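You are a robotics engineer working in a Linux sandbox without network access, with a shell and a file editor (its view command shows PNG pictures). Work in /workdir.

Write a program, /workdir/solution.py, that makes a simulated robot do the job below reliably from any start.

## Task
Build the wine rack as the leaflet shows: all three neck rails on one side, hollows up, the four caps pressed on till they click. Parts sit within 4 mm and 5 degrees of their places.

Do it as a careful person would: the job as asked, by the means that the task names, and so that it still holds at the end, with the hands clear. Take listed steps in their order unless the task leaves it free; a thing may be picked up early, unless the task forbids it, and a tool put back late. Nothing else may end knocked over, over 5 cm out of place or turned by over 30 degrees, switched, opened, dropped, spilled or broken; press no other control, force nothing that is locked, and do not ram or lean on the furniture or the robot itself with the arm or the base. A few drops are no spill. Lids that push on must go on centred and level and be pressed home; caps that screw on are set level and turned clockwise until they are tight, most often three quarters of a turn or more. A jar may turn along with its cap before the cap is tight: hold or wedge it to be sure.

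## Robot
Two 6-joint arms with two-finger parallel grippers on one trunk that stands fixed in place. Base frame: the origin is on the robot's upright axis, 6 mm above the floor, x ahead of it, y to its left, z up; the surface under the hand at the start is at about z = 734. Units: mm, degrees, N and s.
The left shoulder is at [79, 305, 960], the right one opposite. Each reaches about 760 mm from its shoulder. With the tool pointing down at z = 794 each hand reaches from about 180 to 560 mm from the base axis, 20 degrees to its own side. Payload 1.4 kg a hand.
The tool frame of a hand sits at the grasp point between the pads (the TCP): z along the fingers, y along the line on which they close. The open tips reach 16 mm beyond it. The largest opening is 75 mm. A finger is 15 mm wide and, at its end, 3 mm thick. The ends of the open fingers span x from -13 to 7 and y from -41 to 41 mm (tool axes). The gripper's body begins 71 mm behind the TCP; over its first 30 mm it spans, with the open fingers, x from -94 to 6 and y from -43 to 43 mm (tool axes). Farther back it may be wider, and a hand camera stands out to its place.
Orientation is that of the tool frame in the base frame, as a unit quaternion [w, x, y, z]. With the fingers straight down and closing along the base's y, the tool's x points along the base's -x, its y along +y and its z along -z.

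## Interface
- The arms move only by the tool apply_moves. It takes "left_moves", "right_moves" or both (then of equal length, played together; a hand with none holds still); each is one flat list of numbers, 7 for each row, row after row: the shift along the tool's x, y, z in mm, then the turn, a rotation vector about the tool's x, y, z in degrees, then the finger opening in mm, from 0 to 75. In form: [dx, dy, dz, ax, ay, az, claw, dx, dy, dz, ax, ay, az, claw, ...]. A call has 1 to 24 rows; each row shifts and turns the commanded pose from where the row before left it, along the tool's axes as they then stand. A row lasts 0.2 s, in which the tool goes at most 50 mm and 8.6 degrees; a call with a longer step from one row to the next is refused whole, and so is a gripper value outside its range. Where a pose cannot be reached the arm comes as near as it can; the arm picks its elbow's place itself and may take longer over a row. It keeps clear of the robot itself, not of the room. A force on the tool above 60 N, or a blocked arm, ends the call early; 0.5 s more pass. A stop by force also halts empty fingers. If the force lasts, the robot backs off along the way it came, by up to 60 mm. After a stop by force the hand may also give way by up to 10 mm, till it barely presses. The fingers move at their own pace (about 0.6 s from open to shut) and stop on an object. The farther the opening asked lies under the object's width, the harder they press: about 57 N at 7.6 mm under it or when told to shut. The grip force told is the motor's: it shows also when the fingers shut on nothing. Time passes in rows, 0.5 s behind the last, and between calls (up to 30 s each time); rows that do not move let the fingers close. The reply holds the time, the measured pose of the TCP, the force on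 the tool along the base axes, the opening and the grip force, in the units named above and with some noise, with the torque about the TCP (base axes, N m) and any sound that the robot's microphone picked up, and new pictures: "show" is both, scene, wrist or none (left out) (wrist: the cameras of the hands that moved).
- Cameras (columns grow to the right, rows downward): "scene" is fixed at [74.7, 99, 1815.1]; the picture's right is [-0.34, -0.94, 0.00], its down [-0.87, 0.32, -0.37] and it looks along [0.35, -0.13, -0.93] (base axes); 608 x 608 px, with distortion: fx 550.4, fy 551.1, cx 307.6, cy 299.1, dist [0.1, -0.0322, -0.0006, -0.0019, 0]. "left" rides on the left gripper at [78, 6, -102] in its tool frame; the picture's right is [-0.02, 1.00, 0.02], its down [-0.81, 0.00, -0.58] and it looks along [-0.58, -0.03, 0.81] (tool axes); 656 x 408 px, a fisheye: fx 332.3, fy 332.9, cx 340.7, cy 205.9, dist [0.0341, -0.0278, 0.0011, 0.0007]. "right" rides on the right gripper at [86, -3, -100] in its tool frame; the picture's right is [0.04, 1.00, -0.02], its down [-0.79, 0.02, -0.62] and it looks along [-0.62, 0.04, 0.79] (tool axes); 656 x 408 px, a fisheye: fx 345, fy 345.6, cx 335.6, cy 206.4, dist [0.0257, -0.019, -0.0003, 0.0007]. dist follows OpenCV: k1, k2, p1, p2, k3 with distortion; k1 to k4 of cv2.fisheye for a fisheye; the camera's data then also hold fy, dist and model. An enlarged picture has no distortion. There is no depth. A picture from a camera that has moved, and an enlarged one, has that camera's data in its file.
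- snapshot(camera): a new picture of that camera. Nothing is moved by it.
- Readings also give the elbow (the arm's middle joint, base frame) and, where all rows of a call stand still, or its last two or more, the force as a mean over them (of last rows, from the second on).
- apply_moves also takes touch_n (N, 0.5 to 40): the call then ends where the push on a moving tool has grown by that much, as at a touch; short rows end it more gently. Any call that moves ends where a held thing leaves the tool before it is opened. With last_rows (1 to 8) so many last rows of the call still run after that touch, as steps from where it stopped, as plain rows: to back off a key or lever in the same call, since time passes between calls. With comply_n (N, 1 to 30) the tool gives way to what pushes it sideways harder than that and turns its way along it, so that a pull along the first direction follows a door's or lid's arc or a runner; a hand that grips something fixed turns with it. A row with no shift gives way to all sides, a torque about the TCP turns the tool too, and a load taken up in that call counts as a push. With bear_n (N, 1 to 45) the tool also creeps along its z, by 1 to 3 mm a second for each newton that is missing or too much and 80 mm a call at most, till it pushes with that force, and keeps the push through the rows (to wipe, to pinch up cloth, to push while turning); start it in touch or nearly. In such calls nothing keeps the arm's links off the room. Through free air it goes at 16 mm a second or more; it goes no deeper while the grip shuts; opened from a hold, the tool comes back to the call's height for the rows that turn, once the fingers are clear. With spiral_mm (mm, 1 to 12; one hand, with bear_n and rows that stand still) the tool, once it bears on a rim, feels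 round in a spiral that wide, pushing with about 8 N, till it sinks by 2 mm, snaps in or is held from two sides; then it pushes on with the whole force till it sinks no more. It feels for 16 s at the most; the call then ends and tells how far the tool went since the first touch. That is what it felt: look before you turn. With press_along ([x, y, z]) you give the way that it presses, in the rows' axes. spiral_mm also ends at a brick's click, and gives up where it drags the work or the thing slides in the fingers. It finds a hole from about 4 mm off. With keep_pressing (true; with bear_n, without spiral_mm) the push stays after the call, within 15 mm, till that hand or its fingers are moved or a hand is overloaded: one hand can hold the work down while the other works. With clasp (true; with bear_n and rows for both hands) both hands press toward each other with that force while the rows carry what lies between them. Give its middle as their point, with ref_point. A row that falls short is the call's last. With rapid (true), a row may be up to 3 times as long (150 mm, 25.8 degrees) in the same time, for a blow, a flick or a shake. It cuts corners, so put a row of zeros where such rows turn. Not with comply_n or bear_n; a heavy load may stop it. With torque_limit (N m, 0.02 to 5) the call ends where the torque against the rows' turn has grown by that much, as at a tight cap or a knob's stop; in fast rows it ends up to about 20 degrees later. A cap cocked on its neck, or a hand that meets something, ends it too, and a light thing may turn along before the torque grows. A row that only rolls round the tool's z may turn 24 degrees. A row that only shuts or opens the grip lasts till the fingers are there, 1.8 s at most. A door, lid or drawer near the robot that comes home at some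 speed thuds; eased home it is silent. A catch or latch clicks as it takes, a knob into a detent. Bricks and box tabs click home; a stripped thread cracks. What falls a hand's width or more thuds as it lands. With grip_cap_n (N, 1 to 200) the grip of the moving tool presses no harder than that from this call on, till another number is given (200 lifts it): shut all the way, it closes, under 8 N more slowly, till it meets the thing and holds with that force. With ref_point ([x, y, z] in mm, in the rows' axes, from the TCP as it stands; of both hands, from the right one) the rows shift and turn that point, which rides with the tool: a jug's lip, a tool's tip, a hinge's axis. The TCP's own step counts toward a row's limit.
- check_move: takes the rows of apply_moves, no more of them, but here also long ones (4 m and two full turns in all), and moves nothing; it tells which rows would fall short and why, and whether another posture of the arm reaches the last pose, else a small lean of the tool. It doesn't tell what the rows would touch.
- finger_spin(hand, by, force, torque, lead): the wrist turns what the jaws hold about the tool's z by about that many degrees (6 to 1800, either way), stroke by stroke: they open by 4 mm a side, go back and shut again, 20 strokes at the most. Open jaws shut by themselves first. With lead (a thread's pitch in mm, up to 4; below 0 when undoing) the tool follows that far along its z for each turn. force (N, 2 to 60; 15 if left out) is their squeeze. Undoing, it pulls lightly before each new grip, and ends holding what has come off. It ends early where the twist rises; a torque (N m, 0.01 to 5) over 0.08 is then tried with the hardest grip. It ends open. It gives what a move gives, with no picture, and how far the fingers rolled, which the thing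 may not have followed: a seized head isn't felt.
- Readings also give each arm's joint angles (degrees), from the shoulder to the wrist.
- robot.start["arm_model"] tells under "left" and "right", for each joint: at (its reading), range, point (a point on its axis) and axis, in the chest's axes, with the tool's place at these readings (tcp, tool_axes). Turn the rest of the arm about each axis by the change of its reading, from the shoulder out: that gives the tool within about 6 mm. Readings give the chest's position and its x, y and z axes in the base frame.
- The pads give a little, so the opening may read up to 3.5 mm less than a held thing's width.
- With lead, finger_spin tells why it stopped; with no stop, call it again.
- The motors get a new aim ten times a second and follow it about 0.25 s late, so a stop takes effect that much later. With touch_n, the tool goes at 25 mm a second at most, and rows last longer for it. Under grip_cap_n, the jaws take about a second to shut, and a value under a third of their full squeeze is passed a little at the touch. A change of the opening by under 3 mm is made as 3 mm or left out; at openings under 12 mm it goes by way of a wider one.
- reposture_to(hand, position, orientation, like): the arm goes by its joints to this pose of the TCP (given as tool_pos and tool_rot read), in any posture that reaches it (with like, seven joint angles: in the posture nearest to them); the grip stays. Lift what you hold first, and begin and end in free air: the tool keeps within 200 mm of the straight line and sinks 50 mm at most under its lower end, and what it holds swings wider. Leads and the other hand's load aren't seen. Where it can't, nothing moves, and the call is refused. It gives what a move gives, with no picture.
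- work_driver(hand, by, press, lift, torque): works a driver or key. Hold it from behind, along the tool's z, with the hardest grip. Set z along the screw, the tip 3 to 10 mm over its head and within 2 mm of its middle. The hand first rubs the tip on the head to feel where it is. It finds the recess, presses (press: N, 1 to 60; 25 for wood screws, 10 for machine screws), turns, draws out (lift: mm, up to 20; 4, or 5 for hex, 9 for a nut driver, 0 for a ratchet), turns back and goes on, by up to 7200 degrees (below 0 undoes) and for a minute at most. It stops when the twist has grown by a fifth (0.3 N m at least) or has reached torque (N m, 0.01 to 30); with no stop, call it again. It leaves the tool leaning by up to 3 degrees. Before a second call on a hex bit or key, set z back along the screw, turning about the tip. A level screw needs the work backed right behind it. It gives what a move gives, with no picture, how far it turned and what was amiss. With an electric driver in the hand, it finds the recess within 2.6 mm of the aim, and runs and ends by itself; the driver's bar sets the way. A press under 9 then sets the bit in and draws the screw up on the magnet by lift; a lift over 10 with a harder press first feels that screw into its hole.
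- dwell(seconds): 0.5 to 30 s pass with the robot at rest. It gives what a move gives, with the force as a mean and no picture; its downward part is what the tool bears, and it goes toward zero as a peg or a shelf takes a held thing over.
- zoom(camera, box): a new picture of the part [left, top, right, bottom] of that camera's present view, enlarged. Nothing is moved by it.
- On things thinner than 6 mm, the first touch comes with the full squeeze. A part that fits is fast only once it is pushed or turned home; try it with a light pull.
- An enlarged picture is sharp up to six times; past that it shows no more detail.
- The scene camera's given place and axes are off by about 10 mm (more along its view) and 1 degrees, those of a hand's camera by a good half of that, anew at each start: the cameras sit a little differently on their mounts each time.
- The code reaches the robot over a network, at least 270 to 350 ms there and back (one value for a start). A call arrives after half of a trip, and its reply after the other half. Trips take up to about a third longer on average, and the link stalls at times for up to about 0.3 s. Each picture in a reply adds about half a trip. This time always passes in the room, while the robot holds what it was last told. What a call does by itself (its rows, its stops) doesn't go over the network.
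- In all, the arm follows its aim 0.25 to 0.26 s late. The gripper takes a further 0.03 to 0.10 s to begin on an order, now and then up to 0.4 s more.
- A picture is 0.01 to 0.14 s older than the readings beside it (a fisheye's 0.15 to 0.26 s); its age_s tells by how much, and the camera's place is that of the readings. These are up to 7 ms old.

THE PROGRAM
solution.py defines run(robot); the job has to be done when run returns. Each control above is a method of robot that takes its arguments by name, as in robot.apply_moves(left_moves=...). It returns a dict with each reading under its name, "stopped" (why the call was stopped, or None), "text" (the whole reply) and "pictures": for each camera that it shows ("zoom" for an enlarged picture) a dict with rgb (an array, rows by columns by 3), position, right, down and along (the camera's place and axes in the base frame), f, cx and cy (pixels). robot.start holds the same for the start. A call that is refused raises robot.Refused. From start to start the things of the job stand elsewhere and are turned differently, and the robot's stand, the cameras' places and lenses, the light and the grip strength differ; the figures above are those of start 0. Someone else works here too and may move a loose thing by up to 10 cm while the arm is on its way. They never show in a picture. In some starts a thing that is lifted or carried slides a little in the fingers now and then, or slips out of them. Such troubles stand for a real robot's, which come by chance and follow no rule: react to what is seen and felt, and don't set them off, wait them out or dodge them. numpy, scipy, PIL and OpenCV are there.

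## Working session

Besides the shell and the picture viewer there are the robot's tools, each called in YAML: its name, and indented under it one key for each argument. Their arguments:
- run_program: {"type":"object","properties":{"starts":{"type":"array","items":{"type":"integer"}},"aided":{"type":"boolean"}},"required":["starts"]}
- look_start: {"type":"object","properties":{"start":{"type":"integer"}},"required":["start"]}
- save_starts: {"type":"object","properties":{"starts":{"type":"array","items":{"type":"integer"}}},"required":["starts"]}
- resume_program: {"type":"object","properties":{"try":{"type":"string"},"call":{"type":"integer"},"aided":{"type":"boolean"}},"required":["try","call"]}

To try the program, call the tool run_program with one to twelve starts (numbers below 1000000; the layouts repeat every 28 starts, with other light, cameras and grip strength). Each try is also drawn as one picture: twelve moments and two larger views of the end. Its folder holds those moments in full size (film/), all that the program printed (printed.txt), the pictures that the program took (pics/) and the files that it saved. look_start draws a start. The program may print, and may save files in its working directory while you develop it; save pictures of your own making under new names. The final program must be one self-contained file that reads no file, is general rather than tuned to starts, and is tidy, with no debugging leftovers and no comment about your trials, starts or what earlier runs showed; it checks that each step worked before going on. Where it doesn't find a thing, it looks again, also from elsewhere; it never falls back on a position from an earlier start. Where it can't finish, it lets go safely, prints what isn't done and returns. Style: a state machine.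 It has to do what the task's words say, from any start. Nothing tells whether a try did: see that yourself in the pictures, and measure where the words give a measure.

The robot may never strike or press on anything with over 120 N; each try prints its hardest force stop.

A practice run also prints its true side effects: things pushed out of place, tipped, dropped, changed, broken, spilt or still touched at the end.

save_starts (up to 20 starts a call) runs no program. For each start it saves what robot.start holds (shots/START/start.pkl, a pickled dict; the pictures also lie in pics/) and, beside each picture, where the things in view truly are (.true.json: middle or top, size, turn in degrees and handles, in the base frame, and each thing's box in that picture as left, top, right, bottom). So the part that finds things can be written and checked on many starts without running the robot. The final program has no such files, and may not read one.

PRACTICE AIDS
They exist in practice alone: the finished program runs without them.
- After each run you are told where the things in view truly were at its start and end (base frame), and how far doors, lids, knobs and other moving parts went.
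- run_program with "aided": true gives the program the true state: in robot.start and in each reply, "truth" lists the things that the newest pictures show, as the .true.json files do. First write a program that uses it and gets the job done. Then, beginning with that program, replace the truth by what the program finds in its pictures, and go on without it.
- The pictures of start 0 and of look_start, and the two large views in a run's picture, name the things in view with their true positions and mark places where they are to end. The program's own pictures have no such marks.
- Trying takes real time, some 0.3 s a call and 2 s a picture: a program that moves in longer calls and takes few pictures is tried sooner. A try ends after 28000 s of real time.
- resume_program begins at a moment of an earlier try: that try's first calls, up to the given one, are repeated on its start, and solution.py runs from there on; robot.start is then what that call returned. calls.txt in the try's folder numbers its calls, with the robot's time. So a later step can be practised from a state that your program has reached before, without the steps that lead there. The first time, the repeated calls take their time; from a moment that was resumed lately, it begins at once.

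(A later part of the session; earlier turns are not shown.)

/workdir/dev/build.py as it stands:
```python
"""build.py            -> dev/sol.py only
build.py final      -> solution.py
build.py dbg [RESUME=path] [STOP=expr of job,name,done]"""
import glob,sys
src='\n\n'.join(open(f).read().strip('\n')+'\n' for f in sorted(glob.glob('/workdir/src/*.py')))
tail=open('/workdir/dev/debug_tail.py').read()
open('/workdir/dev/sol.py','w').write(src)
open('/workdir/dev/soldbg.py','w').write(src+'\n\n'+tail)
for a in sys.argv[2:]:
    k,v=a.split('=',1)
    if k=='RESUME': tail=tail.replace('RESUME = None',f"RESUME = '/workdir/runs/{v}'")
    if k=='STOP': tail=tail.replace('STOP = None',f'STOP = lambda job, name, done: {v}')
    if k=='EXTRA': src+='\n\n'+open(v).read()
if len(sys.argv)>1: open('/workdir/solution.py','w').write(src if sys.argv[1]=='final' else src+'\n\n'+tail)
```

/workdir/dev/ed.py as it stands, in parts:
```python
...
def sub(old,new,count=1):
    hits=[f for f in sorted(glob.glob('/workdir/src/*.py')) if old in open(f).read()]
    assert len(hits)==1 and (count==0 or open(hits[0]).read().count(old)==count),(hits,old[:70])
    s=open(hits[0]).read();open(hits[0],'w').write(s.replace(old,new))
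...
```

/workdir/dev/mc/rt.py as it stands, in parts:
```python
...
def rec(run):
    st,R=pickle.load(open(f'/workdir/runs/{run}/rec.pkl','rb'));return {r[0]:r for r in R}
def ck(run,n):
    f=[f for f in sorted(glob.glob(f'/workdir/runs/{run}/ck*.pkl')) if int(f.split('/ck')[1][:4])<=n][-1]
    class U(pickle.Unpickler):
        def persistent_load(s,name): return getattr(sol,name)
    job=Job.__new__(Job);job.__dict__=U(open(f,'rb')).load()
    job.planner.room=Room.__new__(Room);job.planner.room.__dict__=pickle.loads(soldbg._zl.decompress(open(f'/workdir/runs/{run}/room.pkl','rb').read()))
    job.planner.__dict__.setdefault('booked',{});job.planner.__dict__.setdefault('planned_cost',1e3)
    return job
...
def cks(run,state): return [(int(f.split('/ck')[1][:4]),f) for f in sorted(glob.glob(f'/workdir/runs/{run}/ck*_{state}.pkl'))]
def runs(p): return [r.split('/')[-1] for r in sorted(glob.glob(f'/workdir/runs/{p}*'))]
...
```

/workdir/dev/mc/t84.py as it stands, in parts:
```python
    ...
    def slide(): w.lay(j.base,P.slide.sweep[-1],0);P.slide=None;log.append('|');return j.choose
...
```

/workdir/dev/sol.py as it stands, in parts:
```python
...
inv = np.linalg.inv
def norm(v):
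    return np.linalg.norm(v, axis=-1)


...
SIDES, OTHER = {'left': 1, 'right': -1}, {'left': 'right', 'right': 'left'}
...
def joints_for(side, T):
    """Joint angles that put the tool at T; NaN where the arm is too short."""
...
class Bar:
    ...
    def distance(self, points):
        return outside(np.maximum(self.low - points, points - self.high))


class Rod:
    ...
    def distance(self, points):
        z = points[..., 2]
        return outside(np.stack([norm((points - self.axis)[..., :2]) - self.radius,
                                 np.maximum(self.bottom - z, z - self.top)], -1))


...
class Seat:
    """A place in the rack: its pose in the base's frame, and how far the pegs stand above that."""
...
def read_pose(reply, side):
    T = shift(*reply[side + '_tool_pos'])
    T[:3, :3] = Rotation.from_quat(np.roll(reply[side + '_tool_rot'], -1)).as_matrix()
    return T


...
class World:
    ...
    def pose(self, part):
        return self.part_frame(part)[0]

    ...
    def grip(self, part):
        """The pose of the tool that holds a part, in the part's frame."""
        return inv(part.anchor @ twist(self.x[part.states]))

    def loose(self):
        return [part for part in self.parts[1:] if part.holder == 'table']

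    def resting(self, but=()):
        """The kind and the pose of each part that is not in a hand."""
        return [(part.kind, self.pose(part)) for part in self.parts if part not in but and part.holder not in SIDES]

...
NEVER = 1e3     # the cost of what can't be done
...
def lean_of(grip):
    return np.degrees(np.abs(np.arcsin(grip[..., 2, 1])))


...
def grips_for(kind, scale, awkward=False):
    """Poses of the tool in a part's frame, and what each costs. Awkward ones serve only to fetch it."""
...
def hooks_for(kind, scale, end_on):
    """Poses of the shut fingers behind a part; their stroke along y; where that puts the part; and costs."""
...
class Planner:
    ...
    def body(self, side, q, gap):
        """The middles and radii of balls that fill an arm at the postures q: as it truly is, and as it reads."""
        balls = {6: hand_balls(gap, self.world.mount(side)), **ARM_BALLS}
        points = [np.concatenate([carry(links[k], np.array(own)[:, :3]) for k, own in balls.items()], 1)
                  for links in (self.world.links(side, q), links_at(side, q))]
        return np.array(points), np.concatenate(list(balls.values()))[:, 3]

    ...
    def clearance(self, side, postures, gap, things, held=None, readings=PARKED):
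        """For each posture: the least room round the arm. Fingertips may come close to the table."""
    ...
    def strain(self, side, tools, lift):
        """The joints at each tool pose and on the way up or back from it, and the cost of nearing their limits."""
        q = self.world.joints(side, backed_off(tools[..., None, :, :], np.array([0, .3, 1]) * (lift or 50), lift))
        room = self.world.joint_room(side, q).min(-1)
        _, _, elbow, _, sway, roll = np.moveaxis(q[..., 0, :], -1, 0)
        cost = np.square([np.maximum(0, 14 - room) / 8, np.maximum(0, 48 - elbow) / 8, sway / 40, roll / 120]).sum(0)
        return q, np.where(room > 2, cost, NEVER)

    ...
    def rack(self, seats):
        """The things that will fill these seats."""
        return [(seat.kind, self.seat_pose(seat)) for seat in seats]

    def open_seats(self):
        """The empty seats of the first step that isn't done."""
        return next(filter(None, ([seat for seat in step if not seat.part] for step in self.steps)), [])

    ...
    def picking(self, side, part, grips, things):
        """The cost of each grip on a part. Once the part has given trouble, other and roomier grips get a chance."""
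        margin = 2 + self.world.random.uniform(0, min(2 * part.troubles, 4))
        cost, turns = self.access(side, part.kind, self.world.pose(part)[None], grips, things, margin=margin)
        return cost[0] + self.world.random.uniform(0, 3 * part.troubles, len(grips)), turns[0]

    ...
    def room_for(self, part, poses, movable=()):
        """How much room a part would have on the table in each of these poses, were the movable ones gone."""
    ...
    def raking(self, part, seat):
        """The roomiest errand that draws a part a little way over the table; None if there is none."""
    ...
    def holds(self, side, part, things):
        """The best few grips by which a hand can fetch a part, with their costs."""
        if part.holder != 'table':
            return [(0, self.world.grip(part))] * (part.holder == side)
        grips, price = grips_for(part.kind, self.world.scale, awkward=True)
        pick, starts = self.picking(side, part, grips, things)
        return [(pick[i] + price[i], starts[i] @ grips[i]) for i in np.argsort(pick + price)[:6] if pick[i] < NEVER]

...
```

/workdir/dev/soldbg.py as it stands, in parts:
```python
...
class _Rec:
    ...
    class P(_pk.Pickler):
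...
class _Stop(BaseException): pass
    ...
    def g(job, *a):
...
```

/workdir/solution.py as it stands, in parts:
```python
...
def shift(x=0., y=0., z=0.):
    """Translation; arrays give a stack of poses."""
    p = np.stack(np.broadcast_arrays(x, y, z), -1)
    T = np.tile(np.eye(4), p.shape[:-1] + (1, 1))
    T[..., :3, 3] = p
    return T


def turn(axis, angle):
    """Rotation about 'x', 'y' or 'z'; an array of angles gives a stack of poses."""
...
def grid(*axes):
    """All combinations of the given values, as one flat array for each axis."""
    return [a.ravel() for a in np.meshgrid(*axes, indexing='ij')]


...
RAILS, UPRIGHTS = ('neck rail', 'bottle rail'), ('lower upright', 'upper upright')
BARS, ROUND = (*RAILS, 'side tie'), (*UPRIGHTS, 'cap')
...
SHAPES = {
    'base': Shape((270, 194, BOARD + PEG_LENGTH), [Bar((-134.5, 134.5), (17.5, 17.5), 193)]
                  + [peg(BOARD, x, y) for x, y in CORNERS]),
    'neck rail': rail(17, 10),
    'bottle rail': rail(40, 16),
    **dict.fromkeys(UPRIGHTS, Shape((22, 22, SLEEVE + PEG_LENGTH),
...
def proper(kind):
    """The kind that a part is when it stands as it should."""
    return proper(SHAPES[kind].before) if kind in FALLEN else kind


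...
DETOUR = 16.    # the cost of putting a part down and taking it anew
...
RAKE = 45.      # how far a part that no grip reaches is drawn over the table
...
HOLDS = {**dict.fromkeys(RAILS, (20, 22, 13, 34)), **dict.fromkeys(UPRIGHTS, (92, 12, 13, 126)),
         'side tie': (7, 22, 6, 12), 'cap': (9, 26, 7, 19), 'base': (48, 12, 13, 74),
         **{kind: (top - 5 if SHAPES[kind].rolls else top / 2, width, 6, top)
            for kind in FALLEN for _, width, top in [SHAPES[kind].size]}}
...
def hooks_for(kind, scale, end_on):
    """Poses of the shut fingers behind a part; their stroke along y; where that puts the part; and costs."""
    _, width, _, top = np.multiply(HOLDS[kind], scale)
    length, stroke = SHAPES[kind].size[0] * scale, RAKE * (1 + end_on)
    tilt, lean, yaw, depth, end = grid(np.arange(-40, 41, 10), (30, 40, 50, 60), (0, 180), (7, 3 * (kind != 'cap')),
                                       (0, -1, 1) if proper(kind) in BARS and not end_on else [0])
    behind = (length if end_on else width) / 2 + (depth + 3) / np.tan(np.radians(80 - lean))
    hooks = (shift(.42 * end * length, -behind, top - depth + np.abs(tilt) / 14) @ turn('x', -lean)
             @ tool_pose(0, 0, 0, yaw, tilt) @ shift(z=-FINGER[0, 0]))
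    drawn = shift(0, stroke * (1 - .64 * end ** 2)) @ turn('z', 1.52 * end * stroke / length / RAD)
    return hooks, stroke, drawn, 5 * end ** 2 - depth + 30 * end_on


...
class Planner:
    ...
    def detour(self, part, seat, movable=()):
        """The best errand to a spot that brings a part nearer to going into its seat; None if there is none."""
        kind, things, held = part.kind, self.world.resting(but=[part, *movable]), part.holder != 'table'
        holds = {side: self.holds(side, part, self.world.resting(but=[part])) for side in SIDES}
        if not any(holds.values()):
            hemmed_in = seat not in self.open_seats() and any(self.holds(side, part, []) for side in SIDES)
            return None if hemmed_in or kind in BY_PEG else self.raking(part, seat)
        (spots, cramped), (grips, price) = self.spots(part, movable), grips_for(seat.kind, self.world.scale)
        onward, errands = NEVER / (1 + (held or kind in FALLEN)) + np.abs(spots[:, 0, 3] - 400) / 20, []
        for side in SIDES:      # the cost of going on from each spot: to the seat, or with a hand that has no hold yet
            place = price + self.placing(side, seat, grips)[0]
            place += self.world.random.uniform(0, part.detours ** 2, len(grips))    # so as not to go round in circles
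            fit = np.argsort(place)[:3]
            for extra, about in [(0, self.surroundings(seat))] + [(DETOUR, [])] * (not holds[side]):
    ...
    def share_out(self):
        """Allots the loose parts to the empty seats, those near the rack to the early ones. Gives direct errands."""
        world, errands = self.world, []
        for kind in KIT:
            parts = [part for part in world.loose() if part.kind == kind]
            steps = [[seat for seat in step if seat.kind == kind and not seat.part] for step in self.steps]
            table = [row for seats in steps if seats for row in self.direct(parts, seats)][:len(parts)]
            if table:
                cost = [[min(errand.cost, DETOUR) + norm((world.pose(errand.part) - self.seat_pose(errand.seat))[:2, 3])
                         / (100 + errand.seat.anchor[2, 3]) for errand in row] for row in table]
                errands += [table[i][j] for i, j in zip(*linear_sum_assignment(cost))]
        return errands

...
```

```bash
cd /workdir; for d in runs/04[4-9]*; do n=${d##*start}; grep "^REACH" $d/printed.txt 2>/dev/null | grep -v "fallen\|upturned" | grep -E "at \[-?(7[5-9]|[89][0-9]|1[0-9][0-9])\." | sed "s|^|${d##*/} L$((n%28)) |" | cut -c1-170; done
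```

```text
044_start242 L18 REACH #121 done 1 t573 left bottle rail cost 17 tilt 0 lean -16 at [-99.0 0.8 22.8] from [609.3 345.4 732.3] to spot [516.7 121.6 732.3]
044_start250 L26 REACH #65 done 0 t374 left neck rail cost 29 tilt 19 lean 40 at [-106.8 -5.6 28.1] from [164.2 363.5 730.9] to spot [581.4 179.2 730.9]
044_start252 L0 REACH #146 done 1 t675 right bottle rail cost 10 tilt 40 lean 0 at [-94.5 0.0 18.6] from [595.7 125.7 734.5] to spot [337.2 296.5 734.5]
044_start253 L1 REACH #125 done 0 t604 left bottle rail cost 18 tilt 0 lean -16 at [88.4 0.8 22.4] from [545.6 389.3 746.1] to spot [297.4 426.1 746.1]
044_start254 L2 REACH #149 done 1 t617 left bottle rail cost 18 tilt 25 lean -8 at [-98.6 0.1 20.6] from [612.3 321.4 747.1] to spot [526.8 446.6 747.1]
044_start255 L3 REACH #138 done 1 t643 left neck rail cost 16 tilt 10 lean 16 at [-86.0 0.7 21.6] from [538.8 395.3 733.2] to spot [243.5 461.7 733.2]
045_start250 L26 REACH #66 done 0 t439 left neck rail cost 36 tilt 8 lean 40 at [-106.3 -5.5 27.9] from [164.2 362.9 731.0] to spot [556.7 92.2 731.0]
045_start259 L7 REACH #167 done 1 t676 left bottle rail cost 25 tilt 17 lean -32 at [-101.1 3.3 25.6] from [725.1 115.0 741.0] to spot [256.5 -311.3 741.0]
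045_start260 L8 REACH #94 done 0 t528 left neck rail cost 28 tilt 23 lean -24 at [-104.4 1.3 23.9] from [706.6 360.2 738.8] to spot [227.3 -283.0 738.8]
046_start262 L10 REACH #38 done 0 t415 right neck rail cost 13 tilt 40 lean 0 at [-100.9 0.0 19.8] from [406.7 340.5 732.8] to spot [508.4 -462.4 732.8]
046_start262 L10 REACH #44 done 0 t473 right neck rail cost 14 tilt 40 lean 0 at [-100.9 0.0 19.8] from [406.7 340.5 732.8] to spot [561.9 -473.5 732.8]
046_start268 L16 REACH #93 done 0 t634 right side tie cost 493 tilt 0 lean 40 at [81.8 12.7 17.3] from [178.2 -109.5 750.0] to spot [194.3 -110.8 750.0]
047_start278 L26 REACH #75 done 0 t517 left neck rail cost 35 tilt 8 lean 40 at [-106.4 -5.5 28.0] from [163.6 362.5 731.4] to spot [570.9 84.9 731.4]
047_start280 L0 REACH #163 done 1 t828 right bottle rail cost 9 tilt 45 lean 0 at [-94.4 0.0 18.1] from [596.1 125.6 734.1] to spot [378.5 370.6 734.1]
047_start281 L1 REACH #132 done 0 t734 left bottle rail cost 18 tilt 5 lean 16 at [96.9 0.7 22.0] from [545.4 389.3 746.9] to spot [576.9 98.8 746.9]
047_start282 L2 REACH #173 done 1 t770 left bottle rail cost 16 tilt 25 lean -8 at [-98.7 0.1 20.7] from [613.0 321.3 746.5] to spot [534.9 166.1 746.5]
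047_start283 L3 REACH #62 done 0 t509 left neck rail cost 19 tilt 24 lean -16 at [-95.7 0.8 21.8] from [540.5 395.0 732.8] to spot [579.4 10.7 732.8]
047_start290 L10 REACH #44 done 0 t460 right neck rail cost 13 tilt 40 lean 0 at [-100.8 0.0 19.7] from [406.7 340.7 733.0] to spot [529.7 -470.4 733.0]
048_start287 L7 REACH #154 done 0 t775 right neck rail cost 37 tilt 33 lean -40 at [-101.2 5.2 26.4] from [606.8 264.1 741.1] to spot [594.7 -293.0 741.1]
048_start287 L7 REACH #188 done 0 t882 left bottle rail cost 26 tilt 25 lean -32 at [-101.2 3.2 25.4] from [725.2 114.6 741.0] to spot [246.3 -341.0 741.0]
048_start288 L8 REACH #106 done 0 t664 left neck rail cost 28 tilt 23 lean -24 at [-104.4 1.3 23.9] from [706.4 360.6 738.5] to spot [217.8 -293.2 738.5]
048_start309 L1 REACH #128 done 0 t755 left bottle rail cost 19 tilt 0 lean -16 at [88.3 0.8 22.4] from [545.2 389.4 746.8] to spot [285.5 462.4 746.8]
049_start296 L16 REACH #139 done 0 t752 right side tie cost 492 tilt 0 lean 40 at [81.9 12.7 17.3] from [177.7 -109.3 749.9] to spot [193.8 -110.5 749.9]
049_start306 L26 REACH #77 done 0 t527 left neck rail cost 35 tilt 4 lean 40 at [-106.1 -5.3 27.7] from [164.2 362.7 731.1] to spot [566.2 106.4 731.1]
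049_start310 L2 REACH #213 done 1 t844 left bottle rail cost 19 tilt 25 lean -8 at [-98.7 0.1 20.7] from [612.1 321.8 746.8] to spot [537.2 478.8 746.8]
049_start313 L5 REACH #103 done 0 t619 left neck rail cost 18 tilt -10 lean 0 at [-96.6 0.0 24.8] from [555.6 404.6 749.7] to spot [521.1 92.2 749.7]
049_start315 L7 REACH #152 done 0 t723 right neck rail cost 37 tilt 33 lean -40 at [-101.3 5.2 26.5] from [606.4 264.5 741.1] to spot [597.2 -276.2 741.1]
049_start315 L7 REACH #187 done 0 t821 left bottle rail cost 27 tilt 21 lean -32 at [-101.2 3.3 25.5] from [725.0 115.1 741.3] to spot [250.7 -309.7 741.3]
049_start316 L8 REACH #101 done 0 t578 right neck rail cost 32 tilt 33 lean -40 at [-104.5 4.9 26.8] from [398.6 382.5 738.7] to spot [526.9 -475.7 738.7]
049_start316 L8 REACH #135 done 0 t684 left neck rail cost 31 tilt 32 lean -24 at [-104.5 1.1 23.5] from [706.1 360.6 738.9] to spot [541.6 -149.4 738.9]
```

```bash
cd /workdir/dev; python build.py; cat > t90.py <<'EOF'
from rt import *
import re
seen=set()
for run in runs('04[4-9]'):
    for l in open(f'/workdir/runs/{run}/printed.txt'):
        m=re.match(r'REACH #(\d+).* (neck|bottle) rail cost .* at \[(-?[\d.]+)',l)
        if not m or 'fallen' in l or 'upturned' in l or abs(float(m[3]))<75: continue
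        n=int(m[1]);c=[k for k,f in cks(run,'grasp') if k>n][0]
        j=ck(run,c);P=j.planner;w=j.world;e=j.errand;p=e.part
        if abs(e.grip[0,3])<75: continue
        grips,price=grips_for(p.kind,w.scale,True);mid=np.abs(grips[:,0,3])<40;out=[]
        for things in (w.resting(but=[p]),P.rack([Seat('base',np.eye(4),0),*P.seats[:12]])):
            for s in SIDES:
                c=P.picking(s,p,grips,things)[0]+price
                i=np.where(mid,c,1e4).argmin();k=np.where(~mid,c,1e4).argmin()
                out.append(f"{s[0]}: mid {'-' if c[i]>900 else f'{c[i]:.0f}/l{lean_of(grips[i]):.0f}':7} end {'-' if c[k]>900 else f'{c[k]:.0f}/l{lean_of(grips[k]):.0f}':7}")
        print(run,'L',int(run.split('start')[1])%28,e.side[0],w.pose(p)[:2,3].round(),'open' if e.seat in P.open_seats() else 'late','blk' if P.slide and p in P.slide.blockers else '',' '.join(out[:2]),'| later',' '.join(out[2:]),flush=True)
EOF
timeout 500 python t90.py
```

```text
044_start242 L 18 l [609. 346.] open  l: mid 18/l32  end 15/l16  r: mid -       end -       | later l: mid 18/l32  end 15/l16  r: mid -       end -      
044_start250 L 26 l [165. 364.] late  l: mid -       end 27/l32  r: mid -       end 29/l40  | later l: mid -       end -       r: mid -       end -      
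044_start252 L 0 r [596. 125.] open  l: mid 8/l8    end 13/l8   r: mid -       end 7/l0    | later l: mid 8/l8    end 13/l8   r: mid -       end -      
044_start253 L 1 l [546. 389.] late  l: mid -       end 16/l16  r: mid -       end -       | later l: mid 13/l16  end 14/l16  r: mid -       end -      
044_start254 L 2 l [612. 322.] open  l: mid -       end 14/l8   r: mid -       end -       | later l: mid 5/l8    end 9/l8    r: mid -       end -      
044_start255 L 3 l [539. 395.] open  l: mid -       end 13/l16  r: mid -       end -       | later l: mid 7/l8    end 9/l8    r: mid -       end -      
045_start250 L 26 l [164. 363.] late  l: mid -       end 29/l40  r: mid -       end -       | later l: mid -       end -       r: mid -       end -      
045_start259 L 7 l [725. 115.] open  l: mid -       end 22/l32  r: mid -       end -       | later l: mid 21/l40  end 32/l40  r: mid -       end -      
045_start260 L 8 l [706. 360.] late  l: mid -       end 20/l24  r: mid -       end -       | later l: mid 17/l32  end 19/l24  r: mid -       end -      
047_start278 L 26 l [164. 363.] late  l: mid -       end 28/l40  r: mid -       end -       | later l: mid -       end -       r: mid -       end -      
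047_start280 L 0 r [596. 125.] open  l: mid 8/l8    end 13/l8   r: mid 16/l16  end 7/l0    | later l: mid 8/l8    end 13/l8   r: mid -       end -      
047_start281 L 1 l [545. 390.] late  l: mid -       end 16/l16  r: mid -       end -       | later l: mid 11/l16  end 14/l16  r: mid -       end -      
047_start282 L 2 l [613. 321.] open  l: mid -       end 14/l8   r: mid -       end -       | later l: mid 5/l8    end 9/l8    r: mid -       end -      
047_start283 L 3 l [540. 395.] late  l: mid -       end 14/l16  r: mid -       end -       | later l: mid 8/l8    end 9/l8    r: mid -       end -      
047_start290 L 10 r [407. 340.] late  l: mid 0/l0    end 6/l0    r: mid -       end 9/l0    | later l: mid 0/l0    end 5/l0    r: mid -       end -      
048_start287 L 7 r [607. 264.] late  l: mid 5/l8    end 9/l8    r: mid -       end 27/l32  | later l: mid 5/l8    end 9/l8    r: mid -       end -      
048_start287 L 7 l [725. 115.] late  l: mid -       end 22/l32  r: mid -       end 20/l24  | later l: mid 21/l40  end 25/l40  r: mid -       end -      
048_start288 L 8 l [706. 360.] late  l: mid -       end 20/l24  r: mid -       end -       | later l: mid 17/l32  end 19/l24  r: mid -       end -      
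048_start309 L 1 l [545. 389.] late  l: mid -       end 16/l16  r: mid -       end -       | later l: mid 11/l16  end 16/l16  r: mid -       end -      
049_start306 L 26 l [164. 363.] late  l: mid -       end 29/l40  r: mid -       end -       | later l: mid -       end -       r: mid -       end -      
049_start310 L 2 l [612. 322.] open  l: mid -       end 14/l8   r: mid -       end -       | later l: mid 5/l8    end 9/l8    r: mid -       end -      
049_start313 L 5 l [556. 405.] late  l: mid 5/l8    end 6/l0    r: mid -       end -       | later l: mid 5/l8    end 7/l0    r: mid -       end -      
049_start315 L 7 r [607. 264.] late  l: mid 5/l8    end 9/l8    r: mid -       end 28/l32  | later l: mid 5/l8    end 9/l8    r: mid -       end -      
049_start315 L 7 l [725. 115.] late  l: mid -       end 22/l32  r: mid -       end 21/l24  | later l: mid 21/l40  end 25/l40  r: mid -       end -      
049_start316 L 8 r [399. 382.] late  l: mid 2/l0    end 7/l0    r: mid -       end 28/l40  | later l: mid 0/l0    end 5/l0    r: mid -       end -      
049_start316 L 8 l [706. 360.] late  l: mid -       end 20/l24  r: mid -       end -       | later l: mid 17/l32  end 19/l24  r: mid -       end -      
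```

```bash
cd /workdir/dev; cat ed.py | head -30; python - <<'EOF'
from ed import *
sub('''    """Poses of the shut fingers behind a part; their stroke along y; where that puts the part; and costs."""
    _, width, _, top = np.multiply(HOLDS[kind], scale)
    length, stroke = SHAPES[kind].size[0] * scale, RAKE * (1 + end_on)
    tilt, lean, yaw, depth, end = grid(np.arange(-40, 41, 10), (30, 40, 50, 60), (0, 180), (7, 3 * (kind != 'cap')),
                                       (0, -1, 1) if proper(kind) in BARS and not end_on else [0])
    behind = (length if end_on else width) / 2 + (depth + 3) / np.tan(np.radians(80 - lean))
    hooks = (shift(.42 * end * length, -behind, top - depth + np.abs(tilt) / 14) @ turn('x', -lean)
''','''    """Poses of the shut fingers behind an edge of a part; their stroke along y; where that puts the part; and costs."""
    _, width, _, top = np.multiply(HOLDS[kind], scale)
    length, stroke = SHAPES[kind].size[0] * scale, RAKE * (1 + end_on)
    edges = [-(length if end_on else width) / 2]
    if end_on and kind in RAILS:
        edges.append(SHAPES[kind].solids[0].xs[-2] * scale)     # the rim of a hollow
    tilt, lean, yaw, depth, edge, end = grid(np.arange(-40, 41, 10), (30, 40, 50, 60), (0, 180),
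                                             (7, 3 * (kind != 'cap')), edges,
                                             (0, -1, 1) if proper(kind) in BARS and not end_on else [0])
    behind = (depth + 3) / np.tan(np.radians(80 - lean))
    hooks = (shift(.42 * end * length, edge - behind, top - depth + np.abs(tilt) / 14) @ turn('x', -lean)
''')
EOF
cd ..; awk 'length>120' src/*.py; python dev/build.py; python dev/build.py dbg 'STOP=done>=2 or name=="finish"'; tail -c 300 solution.py | head -5; grep -n "^STOP" solution.py
```

```text
import glob
def sub(old,new,count=1):
    hits=[f for f in sorted(glob.glob('/workdir/src/*.py')) if old in open(f).read()]
    assert len(hits)==1 and (count==0 or open(hits[0]).read().count(old)==count),(hits,old[:70])
    s=open(hits[0]).read();open(hits[0],'w').write(s.replace(old,new))
def block(start,end,new):
    """replace from `start` up to (not including) `end`; end=None -> end of file"""
    hits=[f for f in sorted(glob.glob('/workdir/src/*.py')) if start in open(f).read()]
    assert len(hits)==1,(hits,start)
    s=open(hits[0]).read();assert s.count(start)==1,start
    i=s.index(start);j=len(s) if end is None else s.index(end,i+len(start))
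    open(hits[0],'w').write(s[:i]+new+s[j:])
_run(robot)
    except _Stop: print('STOPPED')
    except Exception: print('CRASH', _tb.format_exc())
    if _D['save']:
        _pk.dump(({**robot.start, 'pictures': {}}, _D['rec']), open('rec.pkl', 'wb'))
2332:STOP = lambda job, name, done: done>=2 or name=="finish"
```

```bash
cd /workdir; python dev/build.py dbg 'STOP=done>=1 or name=="finish"'; sed -i 's/hemmed_in = seat not in self.open_seats() and/hemmed_in = False and/' solution.py; grep -n "hemmed_in = " solution.py
```

```text
1506:            hemmed_in = False and any(self.holds(side, part, []) for side in SIDES)
```

resume_program:
  try: "050_start337"
  call: 186

```text
start 337: the program ran to its end; ended at 1300 s after 247 calls; force stops 0; side effects: the hand isn't clear of rack base; picture: runs/055_start337/film.png
truly, at the start (base frame, mm): wine rack base middle [611.0, 2.0, 783.0], turned -168.0 degrees; neck rail middle [216.0, 456.0, 763.0], turned -80.0 degrees; bottle rail middle [544.0, 390.0, 763.0], turned -85.0 degrees; rack upright middle [353.0, -178.0, 816.0], turned 172.0 degrees; rack upright middle [363.0, -260.0, 816.0], turned -17.0 degrees; rack upright middle [391.0, -280.0, 816.0], turned -90.0 degrees; rack upright middle [401.0, -338.0, 816.0], turned 118.0 degrees; neck rail middle [421.0, 199.0, 763.0], turned -18.0 degrees; bottle rail middle [369.0, 379.0, 763.0], turned -91.0 degrees; rack upright middle [410.0, -192.0, 816.0], turned -103.0 degrees; rack upright middle [438.0, -214.0, 816.0], turned 86.0 degrees; rack upright middle [437.0, -280.0, 816.0], turned 152.0 degrees; rack upright middle [457.0, -314.0, 816.0], turned -26.0 degrees; neck rail middle [458.0, 357.0, 763.0], turned 96.0 degrees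; bottle rail middle [499.0, 387.0, 763.0], turned -82.0 degrees; side tie middle [220.0, -184.0, 752.0], turned 88.0 degrees
truly, at the end (base frame, mm): wine rack base middle [363.0, 57.0, 783.0], turned 168.0 degrees; neck rail middle [230.0, 418.0, 763.0], turned -102.0 degrees; bottle rail middle [395.0, 383.0, 763.0], turned -36.0 degrees; rack upright middle [353.0, -178.0, 816.0], turned 172.0 degrees; rack upright middle [363.0, -260.0, 816.0], turned -17.0 degrees; rack upright middle [391.0, -280.0, 816.0], turned -90.0 degrees; rack upright middle [401.0, -338.0, 816.0], turned 118.0 degrees; neck rail middle [420.0, 198.0, 763.0], turned -17.0 degrees; bottle rail middle [347.0, -19.0, 780.0], turned 167.0 degrees; rack upright middle [410.0, -192.0, 816.0], turned -103.0 degrees; rack upright middle [438.0, -214.0, 816.0], turned 86.0 degrees; rack upright middle [437.0, -280.0, 816.0], turned 152.0 degrees; rack upright middle [457.0, -314.0, 816.0], turned -26.0 degrees; neck rail middle [464.0, 472.0, 763.0], turned -30.0 degrees; bottle rail middle [466.0, 443.0, 763.0], turned 149.0 degrees; side tie middle [220.0, -184.0, 752.0], turned 88.0 degrees
```

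```bash
cd /workdir; cp dev/final_050.py solution.py; grep -E "^[A-Z]" runs/055_start337/printed.txt | cut -c1-200 | head -80
```

```text
SURVEY #0 done 0 t2 
CHOOSE #44 done 0 t149 
SEARCH #44 done 0 t149 
CHOOSE #66 done 0 t351 
REACH #66 done 0 t352 left fallen bottle rail cost 5 tilt 10 lean 0 at [3.4 -0.0 26.1] from [297.8 407.4 746.5] to spot [409.8 399.0 761.9]
GRASP #70 done 0 t373 
CARRY #77 done 0 t385 
SET_DOWN #83 done 0 t416 
STAND_UP #86 done 0 t422 
WITHDRAW #89 done 0 t430 
CHOOSE #91 done 0 t433 
CHECK #91 done 0 t433 
CHOOSE #101 done 0 t461 
PLAN #101 done 0 t461 
CHOOSE #101 done 0 t465 
REACH #101 done 0 t469 left bottle rail cost 7 tilt 30 lean 8 at [-5.1 -0.1 20.0] from [323.9 553.4 746.5] to spot [419.5 259.8 746.5]
GRASP #105 done 0 t484 
CARRY #117 done 0 t505 
SET_DOWN #121 done 0 t525 
RELEASE #126 done 0 t538 
WITHDRAW #128 done 0 t542 
CHOOSE #130 done 0 t545 
REACH #130 done 0 t548 left neck rail cost 19 tilt -9 lean 24 at [-3.6 -1.7 23.2] from [163.6 489.0 746.6] to spot [233.4 422.8 746.6]
GRASP #134 done 0 t561 
CARRY #146 done 0 t583 
SET_DOWN #149 done 0 t599 
RELEASE #154 done 0 t613 
WITHDRAW #156 done 0 t617 
CHOOSE #158 done 0 t621 
REACH #158 done 0 t626 right cap cost 7 tilt 20 lean 0 at [-5.0 0.0 19.6] from [610.0 -232.4 746.7] to spot [353.0 -87.9 746.7]
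GRASP #166 done 0 t651 
CARRY #173 done 0 t664 
SET_DOWN #177 done 0 t685 
RELEASE #180 done 0 t691 
WITHDRAW #182 done 0 t695 
CHOOSE #184 done 0 t698 
REACH #184 done 0 t705 left cap cost 4 tilt 10 lean 0 at [-1.8 3.1 19.3] from [354.6 -87.0 746.8] to spot [476.9 536.3 746.8]
GRASP #194 done 0 t739 
CARRY #205 done 0 t759 
SET_DOWN #210 done 0 t789 
RELEASE #213 done 0 t795 
WITHDRAW #215 done 0 t799 
CHOOSE #217 done 0 t802 
REACH #217 done 0 t804 left bottle rail cost 3 tilt 0 lean 0 at [-4.2 0.0 22.5] from [419.6 259.5 746.9] to seat [347.7 -19.3 764.4]
GRASP #221 done 0 t815 
CARRY #230 done 0 t829 
INSERT #234 done 0 t845 
RELEASE #244 done 0 t873 
WITHDRAW #247 done 1 t881 
STOPPED
END t881 cpu196
```

```bash
cd /workdir/dev; cat > t91.py <<'EOF'
from rt import *
for n in (101,217):
    j=ck('055_start337',n);P=j.planner;w=j.world
    for p in w.loose():
        T=w.pose(p)
        if p.kind in RAILS and norm(T[:2,3]-(465,458))<30:
            seat=next(s for s in P.seats if s.kind==p.kind and not s.part)
            print(n,p.kind,T[:2,3].round(),round(np.degrees(np.arctan2(T[1,0],T[0,0]))),'holds',{s:[(round(c),round(g[0,3])) for c,g in P.holds(s,p,w.resting(but=[p]))][:2] for s in SIDES},'room',P.room_for(p,T[None]).round(1))
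            for k,way in enumerate(turn('z',np.arange(0,360,90))):
                side='left'
                hooks,stroke,drawn,price=hooks_for(p.kind,w.scale,abs(way[0,0])<.5);spots=T@way@drawn@inv(way)
                q,cost=P.strain(side,T@way@shift(0,(0,stroke))@hooks[:,None],None);ok=cost.max(1)<NEVER
                rooms=P.clearance(side,q[ok].reshape(-1,6),0,w.resting(but=[p])).reshape(-1,6).min(1) if ok.any() else np.array([-99])
                print('   dir',(T@way)[:2,1].round(1),'reach',ok.sum(),'of',len(ok),'room_for',np.unique(P.room_for(p,spots).round(1)),'clear',rooms.max().round(1))
            e=P.raking(p,seat);print('   ->',e and (e.cost,e.stroke,e.grip[:3,3],lean_of(e.grip)))
EOF
timeout 500 python t91.py
```

```text
101 bottle rail [467. 442.] 149 holds {'left': [], 'right': []} room [-0.4]
   dir [-0.5 -0.9] reach 210 of 432 room_for [-5.8 -3.1 24.5] clear -2.5
   dir [ 0.9 -0.5] reach 14 of 288 room_for [-74.8] clear 7.5
   dir [0.5 0.9] reach 9 of 432 room_for [-38.2 -37.6  -8.3] clear -50.2
   dir [-0.9  0.5] reach 116 of 288 room_for [-10.1] clear 8.2
   -> None
101 neck rail [465. 471.] 150 holds {'left': [], 'right': []} room [-14.2]
   dir [-0.5 -0.9] reach 223 of 432 room_for [-22.   -8.6   8.7] clear -2.1
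   dir [ 0.9 -0.5] reach 16 of 288 room_for [-76.] clear 3.1
   dir [0.5 0.9] reach 7 of 432 room_for [-25.6 -22.   -7.1] clear -83.4
   dir [-0.9  0.5] reach 107 of 288 room_for [-9.] clear -0.3
   -> None
217 bottle rail [467. 443.] 149 holds {'left': [], 'right': []} room [-0.4]
   dir [-0.5 -0.9] reach 210 of 432 room_for [-5.8 -3.5 24.4] clear -2.5
   dir [ 0.9 -0.5] reach 15 of 288 room_for [-74.8] clear 7.0
   dir [0.5 0.9] reach 11 of 432 room_for [-38.2 -37.6  -8.6] clear -50.1
   dir [-0.9  0.5] reach 116 of 288 room_for [10.9] clear 7.8
   -> (np.float64(515.8123551198194), array([-77.34,  46.02]), array([77.55, 10.28, 39.56]), np.float64(29.999999999999996))
217 neck rail [465. 471.] 150 holds {'left': [], 'right': []} room [-13.]
   dir [-0.5 -0.9] reach 222 of 432 room_for [-22.   -8.3   8.9] clear -2.1
   dir [ 0.9 -0.5] reach 16 of 288 room_for [-73.] clear 2.8
   dir [0.5 0.9] reach 7 of 432 room_for [-25.6 -22.   -0.1] clear -83.4
   dir [-0.9  0.5] reach 106 of 288 room_for [10.9] clear 1.7
   -> None
```

```bash
cd /workdir/dev; grep -n "hemmed_in = \|rim of a hollow" ../runs/055_start337/solution.py; cat > t92.py <<'EOF'
from rt import *
for n in (130,217,247):
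    j=ck('055_start337',n);P=j.planner;w=j.world
    for e in P.share_out():
        if e.part.kind in RAILS:
            d=P.raking(e.part,e.seat) if e.cost>DETOUR else None
            print(n,e.part.kind,w.pose(e.part)[:2,3].round(),round(e.cost),e.seat in P.open_seats(),e.part.detours,d and d.cost,{s:len(P.holds(s,e.part,w.resting(but=[e.part]))) for s in SIDES})
EOF
timeout 500 python t92.py; ls ../runs/055_start337/ck02*
```

```text
1249:        edges.append(SHAPES[kind].solids[0].xs[-2] * scale)     # the rim of a hollow
1506:            hemmed_in = False and any(self.holds(side, part, []) for side in SIDES)
130 neck rail [422. 198.] 3 True 0 None {'left': 6, 'right': 6}
130 neck rail [465. 471.] 1 False 0 None {'left': 0, 'right': 0}
130 neck rail [164. 489.] 1001 False 0 479.27524382529873 {'left': 6, 'right': 0}
130 bottle rail [420. 260.] 3 True 1 None {'left': 6, 'right': 0}
130 bottle rail [396. 383.] 1 False 1 None {'left': 6, 'right': 0}
130 bottle rail [467. 443.] 2 False 0 None {'left': 0, 'right': 0}
217 neck rail [422. 198.] 3 True 0 None {'left': 6, 'right': 6}
217 neck rail [232. 418.] 1 False 1 None {'left': 6, 'right': 5}
217 neck rail [465. 471.] 2 False 0 None {'left': 0, 'right': 0}
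217 bottle rail [420. 260.] 3 True 1 None {'left': 6, 'right': 0}
217 bottle rail [396. 383.] 1 False 1 None {'left': 6, 'right': 0}
217 bottle rail [467. 443.] 2 False 0 None {'left': 0, 'right': 0}
247 neck rail [422. 198.] 3 True 0 None {'left': 6, 'right': 6}
247 neck rail [232. 418.] 1 False 1 None {'left': 6, 'right': 5}
247 neck rail [465. 471.] 2 False 0 None {'left': 0, 'right': 0}
247 bottle rail [396. 383.] 3 True 1 None {'left': 6, 'right': 0}
247 bottle rail [467. 442.] 1 False 0 None {'left': 0, 'right': 0}
../runs/055_start337/ck0210_set_down.pkl
../runs/055_start337/ck0217_choose.pkl
../runs/055_start337/ck0221_grasp.pkl
../runs/055_start337/ck0234_insert.pkl
```

```bash
cd /workdir; tail -2 runs/055_start337/calls.txt; python dev/build.py dbg RESUME=055_start337/ck0217_choose.pkl 'STOP=done>=1 or name=="finish"'; sed -i 's/cost = \[\[min(errand.cost, DETOUR) + norm(/cost = [[-norm(/' solution.py; grep -n "cost = \[\[\|^RESUME\|^STOP" solution.py
```

```text
432 1297.8 s apply_moves
433 1300.1 s apply_moves
1561:                cost = [[-norm((world.pose(errand.part) - self.seat_pose(errand.seat))[:2, 3])
2331:RESUME = '/workdir/runs/055_start337/ck0217_choose.pkl'
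2332:STOP = lambda job, name, done: done>=1 or name=="finish"
```

resume_program:
  try: "055_start337"
  call: 403

```text
start 337: the program ran to its end; ended at 1600 s after 140 calls; force stops 0; side effects: the hand isn't clear of rack base; picture: runs/056_start337/film.png
truly, at the start (base frame, mm): wine rack base middle [611.0, 2.0, 783.0], turned -168.0 degrees; neck rail middle [216.0, 456.0, 763.0], turned -80.0 degrees; bottle rail middle [544.0, 390.0, 763.0], turned -85.0 degrees; rack upright middle [353.0, -178.0, 816.0], turned 172.0 degrees; rack upright middle [363.0, -260.0, 816.0], turned -17.0 degrees; rack upright middle [391.0, -280.0, 816.0], turned -90.0 degrees; rack upright middle [401.0, -338.0, 816.0], turned 118.0 degrees; neck rail middle [421.0, 199.0, 763.0], turned -18.0 degrees; bottle rail middle [369.0, 379.0, 763.0], turned -91.0 degrees; rack upright middle [410.0, -192.0, 816.0], turned -103.0 degrees; rack upright middle [438.0, -214.0, 816.0], turned 86.0 degrees; rack upright middle [437.0, -280.0, 816.0], turned 152.0 degrees; rack upright middle [457.0, -314.0, 816.0], turned -26.0 degrees; neck rail middle [458.0, 357.0, 763.0], turned 96.0 degrees; bottle rail middle [499.0, 387.0, 763.0], turned -82.0 degrees; side tie middle [220.0, -184.0, 752.0], turned 88.0 degrees
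truly, at the end (base frame, mm): wine rack base middle [363.0, 57.0, 783.0], turned 168.0 degrees; neck rail middle [230.0, 418.0, 763.0], turned -101.0 degrees; bottle rail middle [403.0, 395.0, 763.0], turned -34.0 degrees; rack upright middle [353.0, -178.0, 816.0], turned 172.0 degrees; rack upright middle [363.0, -260.0, 816.0], turned -17.0 degrees; rack upright middle [391.0, -280.0, 816.0], turned -90.0 degrees; rack upright middle [401.0, -338.0, 816.0], turned 118.0 degrees; neck rail middle [420.0, 198.0, 763.0], turned -17.0 degrees; bottle rail middle [419.0, 259.0, 763.0], turned 162.0 degrees; rack upright middle [410.0, -192.0, 816.0], turned -103.0 degrees; rack upright middle [438.0, -214.0, 816.0], turned 86.0 degrees; rack upright middle [437.0, -280.0, 816.0], turned 152.0 degrees; rack upright middle [457.0, -314.0, 816.0], turned -26.0 degrees; neck rail middle [314.0, -73.0, 763.0], turned -14.0 degrees; bottle rail middle [346.0, -19.0, 780.0], turned 168.0 degrees; side tie middle [594.0, -299.0, 752.0], turned 39.0 degrees
```

```bash
cd /workdir; cp dev/final_050.py solution.py; grep -E "^[A-Z]" runs/056_start337/printed.txt | cut -c1-200 | head -40; grep -A32 "^RAKE" runs/056_start337/printed.txt | cut -c1-170 | head -45
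```

```text
CHOOSE #217 done 0 t593 
REACH #217 done 0 t597 left bottle rail cost 516 tilt 34 lean -30 at [77.5 10.3 39.6] from [467.1 442.5 746.9] to spot [389.7 488.6 746.9]
RAKE #225 done 0 t620 
WITHDRAW #233 done 0 t640 
CHOOSE #235 done 0 t644 
CHECK #235 done 0 t644 
CHOOSE #241 done 0 t660 
REACH #241 done 0 t663 left neck rail cost 26 tilt 21 lean 32 at [-87.4 3.6 25.3] from [464.9 471.3 746.8] to spot [312.6 -72.3 746.8]
GRASP #245 done 0 t674 
CARRY #255 done 0 t692 
SET_DOWN #260 done 0 t725 
RELEASE #265 done 0 t740 
WITHDRAW #267 done 0 t744 
CHOOSE #269 done 0 t747 
REACH #269 done 0 t751 right side tie cost 9 tilt 15 lean 4 at [-4.2 -0.9 19.5] from [220.8 -184.4 746.8] to spot [596.9 -303.7 746.8]
GRASP #279 done 0 t776 
CARRY #289 done 0 t792 
SET_DOWN #294 done 0 t829 
RELEASE #297 done 0 t837 
WITHDRAW #299 done 0 t842 
CHOOSE #301 done 0 t845 
REACH #301 done 0 t852 right cap cost 4 tilt -5 lean 0 at [-1.2 0.4 18.9] from [360.7 -435.5 746.7] to spot [229.2 -278.3 746.7]
GRASP #305 done 0 t865 
CARRY #312 done 0 t877 
SET_DOWN #317 done 0 t902 
RELEASE #320 done 0 t909 
WITHDRAW #322 done 0 t913 
CHOOSE #324 done 0 t916 
REACH #324 done 0 t918 left bottle rail cost 3 tilt 0 lean 0 at [4.2 -0.0 22.5] from [391.3 485.8 746.6] to seat [347.6 -18.5 764.1]
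GRASP #331 done 0 t939 
CARRY #337 done 0 t950 
INSERT #341 done 0 t966 
RELEASE #354 done 0 t1000 
WITHDRAW #357 done 1 t1007 
STOPPED
END t1007 cpu37
RAKE #225 done 0 t620 
  226 l4 gap0.0 F[-2.3 -1.2 2.0] grip[0.9 -8.6 -36.0 0.0 -0.1 0.1] 
  227 l2 gap0.0 F[-1.7 -1.0 1.7] grip[1.1 -8.8 -36.0 0.0 -0.1 0.1] 
    see base(0,0.80)[-0.5 -0.8 -0.5 -0.1 -0.0 0.1] bottle rail(926,0.81)[0.5 -0.9 0.0 -0.1 -0.0 0.2] low: b18(794,0.12) s0.9733 D18=3.0
  228 l3 gap0.0 F[-2.2 -1.5 1.1] grip[-0.2 -8.1 -30.4 -0.0 -0.1 -0.3] 
  229 l4 gap0.0 F[-1.7 -1.7 2.0] grip[-0.4 -3.8 -16.8 -0.0 0.2 -0.1] 
  230 l4 gap0.0 F[-1.4 -2.3 2.5] grip[-3.2 -2.4 -3.0 -0.0 0.2 -0.1] 
  231 l3 gap0.0 F[-0.5 0.9 2.5] grip[-0.3 -1.0 -0.2 -0.0 -0.2 0.2] 
  232 l13 gap0.0 F[0.9 -0.5 -1.8] grip[-17.9 41.6 -18.3 0.6 -0.6 -0.2] 
  233 l12 gap0.0 F[0.6 -1.0 -0.6] grip[-30.4 76.2 -32.9 0.5 -0.8 0.1] 
WITHDRAW #233 done 0 t640 
  234 l6 gap0.0 F[0.9 -0.6 -2.1] grip[1.0 -8.8 -35.0 0.0 -0.2 -0.2] 
  235 l2 gap0.0 F[0.4 -1.2 -1.1] grip[1.0 -8.8 -35.0 0.0 -0.2 -0.2] 
    see base(0,0.80)[0.1 -0.9 0.2 -0.0 0.0 0.1] bottle rail(815,0.91)[-1.9 1.1 0.3 -0.0 0.0 -0.9] low: b18(364,0.27) s0.9733 D18=7.0
CHOOSE #235 done 0 t644 
CHECK #235 done 0 t644 
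  236 l14 gap0.0 F[-2.7 -1.5 0.2] 
  237 l13 gap0.0 F[-2.1 -0.1 -3.2] 
  238 l13 gap0.0 F[-0.8 -0.4 -2.1] 
  239 l13 gap0.0 F[0.2 0.4 -1.3] 
  240 l4 gap74.2 F[-2.1 0.1 -1.0] 
  241 l2 gap74.2 F[-2.3 0.1 -0.7] 
    see base(223,0.99)[0.6 0.6 0.8 0.1 0.0 -0.2] low: b18(818,0.18) s0.9733
    see base(223,0.99)[0.5 0.6 0.8 0.1 0.0 -0.1] low: s0.9733
CHOOSE #241 done 0 t660 
REACH #241 done 0 t663 left neck rail cost 26 tilt 21 lean 32 at [-87.4 3.6 25.3] from [464.9 471.3 746.8] to spot [312.6 -72.3 746.8]
  242 l4 gap37.2 F[0.8 0.7 0.6] grip[38.8 -15.1 -234.3 41.8 2.2 57.8] 
  243 l13 gap37.2 F[-6.2 -1.0 0.4] grip[16.6 7.7 -114.3 15.8 5.5 25.1] 
  244 l12 gap37.2 F[-3.0 -0.5 1.6] grip[-1.1 14.2 -51.4 0.2 -0.1 0.1] 
  245 l2 gap37.2 F[-2.5 -0.4 0.9] grip[-1.2 14.2 -51.4 0.2 -0.2 0.1] 
    see base(0,0.80)[0.9 0.3 0.2 0.0 -0.1 -0.1] neck rail(382,0.89)[-0.2 -0.2 -0.1 0.1 -0.1 -0.5] low: s0.9733
GRASP #245 done 0 t674 
  246 l4 gap37.2 F[-4.1 0.0 1.3] grip[0.9 8.5 -36.1 -0.1 0.3 -0.3] 
```

```bash
cd /workdir; cmp solution.py dev/final_050.py && echo "solution = final_050"; diff -r src dev/src_050; sed -n 1,16p runs/056_start337/printed.txt | cut -c1-190; grep -n "b18" runs/055_start337/printed.txt | tail -5 | cut -c1-200
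```

```text
solution = final_050
diff -r src/60_plan.py dev/src_050/60_plan.py
62c62
<     """Poses of the shut fingers behind an edge of a part; their stroke along y; where that puts the part; and costs."""
---
>     """Poses of the shut fingers behind a part; their stroke along y; where that puts the part; and costs."""
65,72c65,68
<     edges = [-(length if end_on else width) / 2]
<     if end_on and kind in RAILS:
<         edges.append(SHAPES[kind].solids[0].xs[-2] * scale)     # the rim of a hollow
<     tilt, lean, yaw, depth, edge, end = grid(np.arange(-40, 41, 10), (30, 40, 50, 60), (0, 180),
<                                              (7, 3 * (kind != 'cap')), edges,
<                                              (0, -1, 1) if proper(kind) in BARS and not end_on else [0])
<     behind = (depth + 3) / np.tan(np.radians(80 - lean))
<     hooks = (shift(.42 * end * length, edge - behind, top - depth + np.abs(tilt) / 14) @ turn('x', -lean)
---
>     tilt, lean, yaw, depth, end = grid(np.arange(-40, 41, 10), (30, 40, 50, 60), (0, 180), (7, 3 * (kind != 'cap')),
>                                        (0, -1, 1) if proper(kind) in BARS and not end_on else [0])
>     behind = (length if end_on else width) / 2 + (depth + 3) / np.tan(np.radians(80 - lean))
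>     hooks = (shift(.42 * end * length, -behind, top - depth + np.abs(tilt) / 14) @ turn('x', -lean)
CHOOSE #217 done 0 t593 
REACH #217 done 0 t597 left bottle rail cost 516 tilt 34 lean -30 at [77.5 10.3 39.6] from [467.1 442.5 746.9] to spot [389.7 488.6 746.9]
  218 l12 gap41.2 F[0.5 -0.4 -2.0] grip[-95.4 -28.1 -79.8 -12.9 41.2 42.9] 
  219 l12 gap41.2 F[3.7 1.7 1.5] grip[-78.5 -5.0 -222.7 -16.6 41.8 35.3] 
  220 l12 gap41.2 F[1.7 0.1 0.3] grip[-33.6 23.1 -311.0 -19.4 42.4 29.8] 
  221 l4 gap0.0 F[0.6 -0.1 0.2] grip[-33.7 23.1 -310.8 -19.4 42.4 29.8] 
  222 l12 gap0.0 F[0.3 0.4 2.3] grip[-31.3 16.7 -173.4 -16.6 24.7 20.0] 
  223 l12 gap0.0 F[-1.2 0.7 1.5] grip[-14.6 4.0 -81.3 -8.8 9.5 9.2] 
  224 l12 gap0.0 F[-0.7 0.8 1.9] grip[-0.6 -11.8 -51.4 -0.2 -0.1 0.0] 
  225 l2 gap0.0 F[-0.3 0.6 1.8] grip[-0.6 -11.8 -51.4 -0.2 -0.1 0.0] 
    see base(0,0.80)[-0.0 1.3 -0.5 0.0 -0.1 -0.1] bottle rail(866,0.82)[-1.0 1.2 -0.7 0.0 -0.1 0.1] low: b18(607,0.08) s0.9733
RAKE #225 done 0 t620 
  226 l4 gap0.0 F[-2.3 -1.2 2.0] grip[0.9 -8.6 -36.0 0.0 -0.1 0.1] 
  227 l2 gap0.0 F[-1.7 -1.0 1.7] grip[1.1 -8.8 -36.0 0.0 -0.1 0.1] 
    see base(0,0.80)[-0.5 -0.8 -0.5 -0.1 -0.0 0.1] bottle rail(926,0.81)[0.5 -0.9 0.0 -0.1 -0.0 0.2] low: b18(794,0.12) s0.9733 D18=3.0
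  228 l3 gap0.0 F[-2.2 -1.5 1.1] grip[-0.2 -8.1 -30.4 -0.0 -0.1 -0.3] 
```

```bash
cd /workdir/dev; cat > t93.py <<'EOF'
from rt import *
run='056_start337'
import os,shutil
if not os.path.exists(f'/workdir/runs/{run}/room.pkl'): shutil.copy('/workdir/runs/055_start337/room.pkl',f'/workdir/runs/{run}/room.pkl')
R=rec(run);j=ck(run,217);w=j.world;P=j.planner;p=w.parts[18];print(p.kind,w.pose(p)[:2,3])
for n in range(218,236):
    r=R[n][3];T=read_pose(r,'left');q=joints_for('left',T)[None]
    (pts,_),rad=P.body('left',q,r['left_finger_gap'])
    d=w.distance(pts,[(p.kind,w.pose(p))])-rad
    print(n,round(d.min(),1),end='; ')
for n in (241,269,324):
    w=ck(run,n).world;print([(p.kind[0],w.pose(p)[:2,3].round().tolist()) for p in w.loose() if p.kind in RAILS])
EOF
timeout 300 python t93.py
```

```text
bottle rail [396.22 382.85]
218 30.0; 219 30.0; 220 30.0; 221 30.0; 222 30.0; 223 30.0; 224 30.0; 225 30.0; 226 30.0; 227 30.0; 228 30.0; 229 30.0; 230 30.0; 231 30.0; 232 30.0; 233 30.0; 234 30.0; 235 30.0; [('n', [422.0, 198.0]), ('b', [420.0, 260.0]), ('b', [391.0, 486.0]), ('b', [404.0, 395.0]), ('n', [465.0, 471.0]), ('n', [231.0, 418.0])]
[('n', [422.0, 198.0]), ('b', [420.0, 259.0]), ('b', [391.0, 486.0]), ('b', [405.0, 395.0]), ('n', [314.0, -73.0]), ('n', [231.0, 418.0])]
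[('n', [422.0, 198.0]), ('b', [420.0, 259.0]), ('b', [391.0, 486.0]), ('b', [405.0, 395.0]), ('n', [315.0, -73.0]), ('n', [231.0, 418.0])]
```

```bash
cd /workdir; awk 'length>120' src/*.py; python dev/build.py final; python -m py_compile solution.py && cp solution.py dev/final_057.py && cp -r src dev/src_057; diff solution.py dev/final_050.py | wc -l; grep -n "DEBUG\|pickle\|truth\|open(" solution.py
```

```text
18
```

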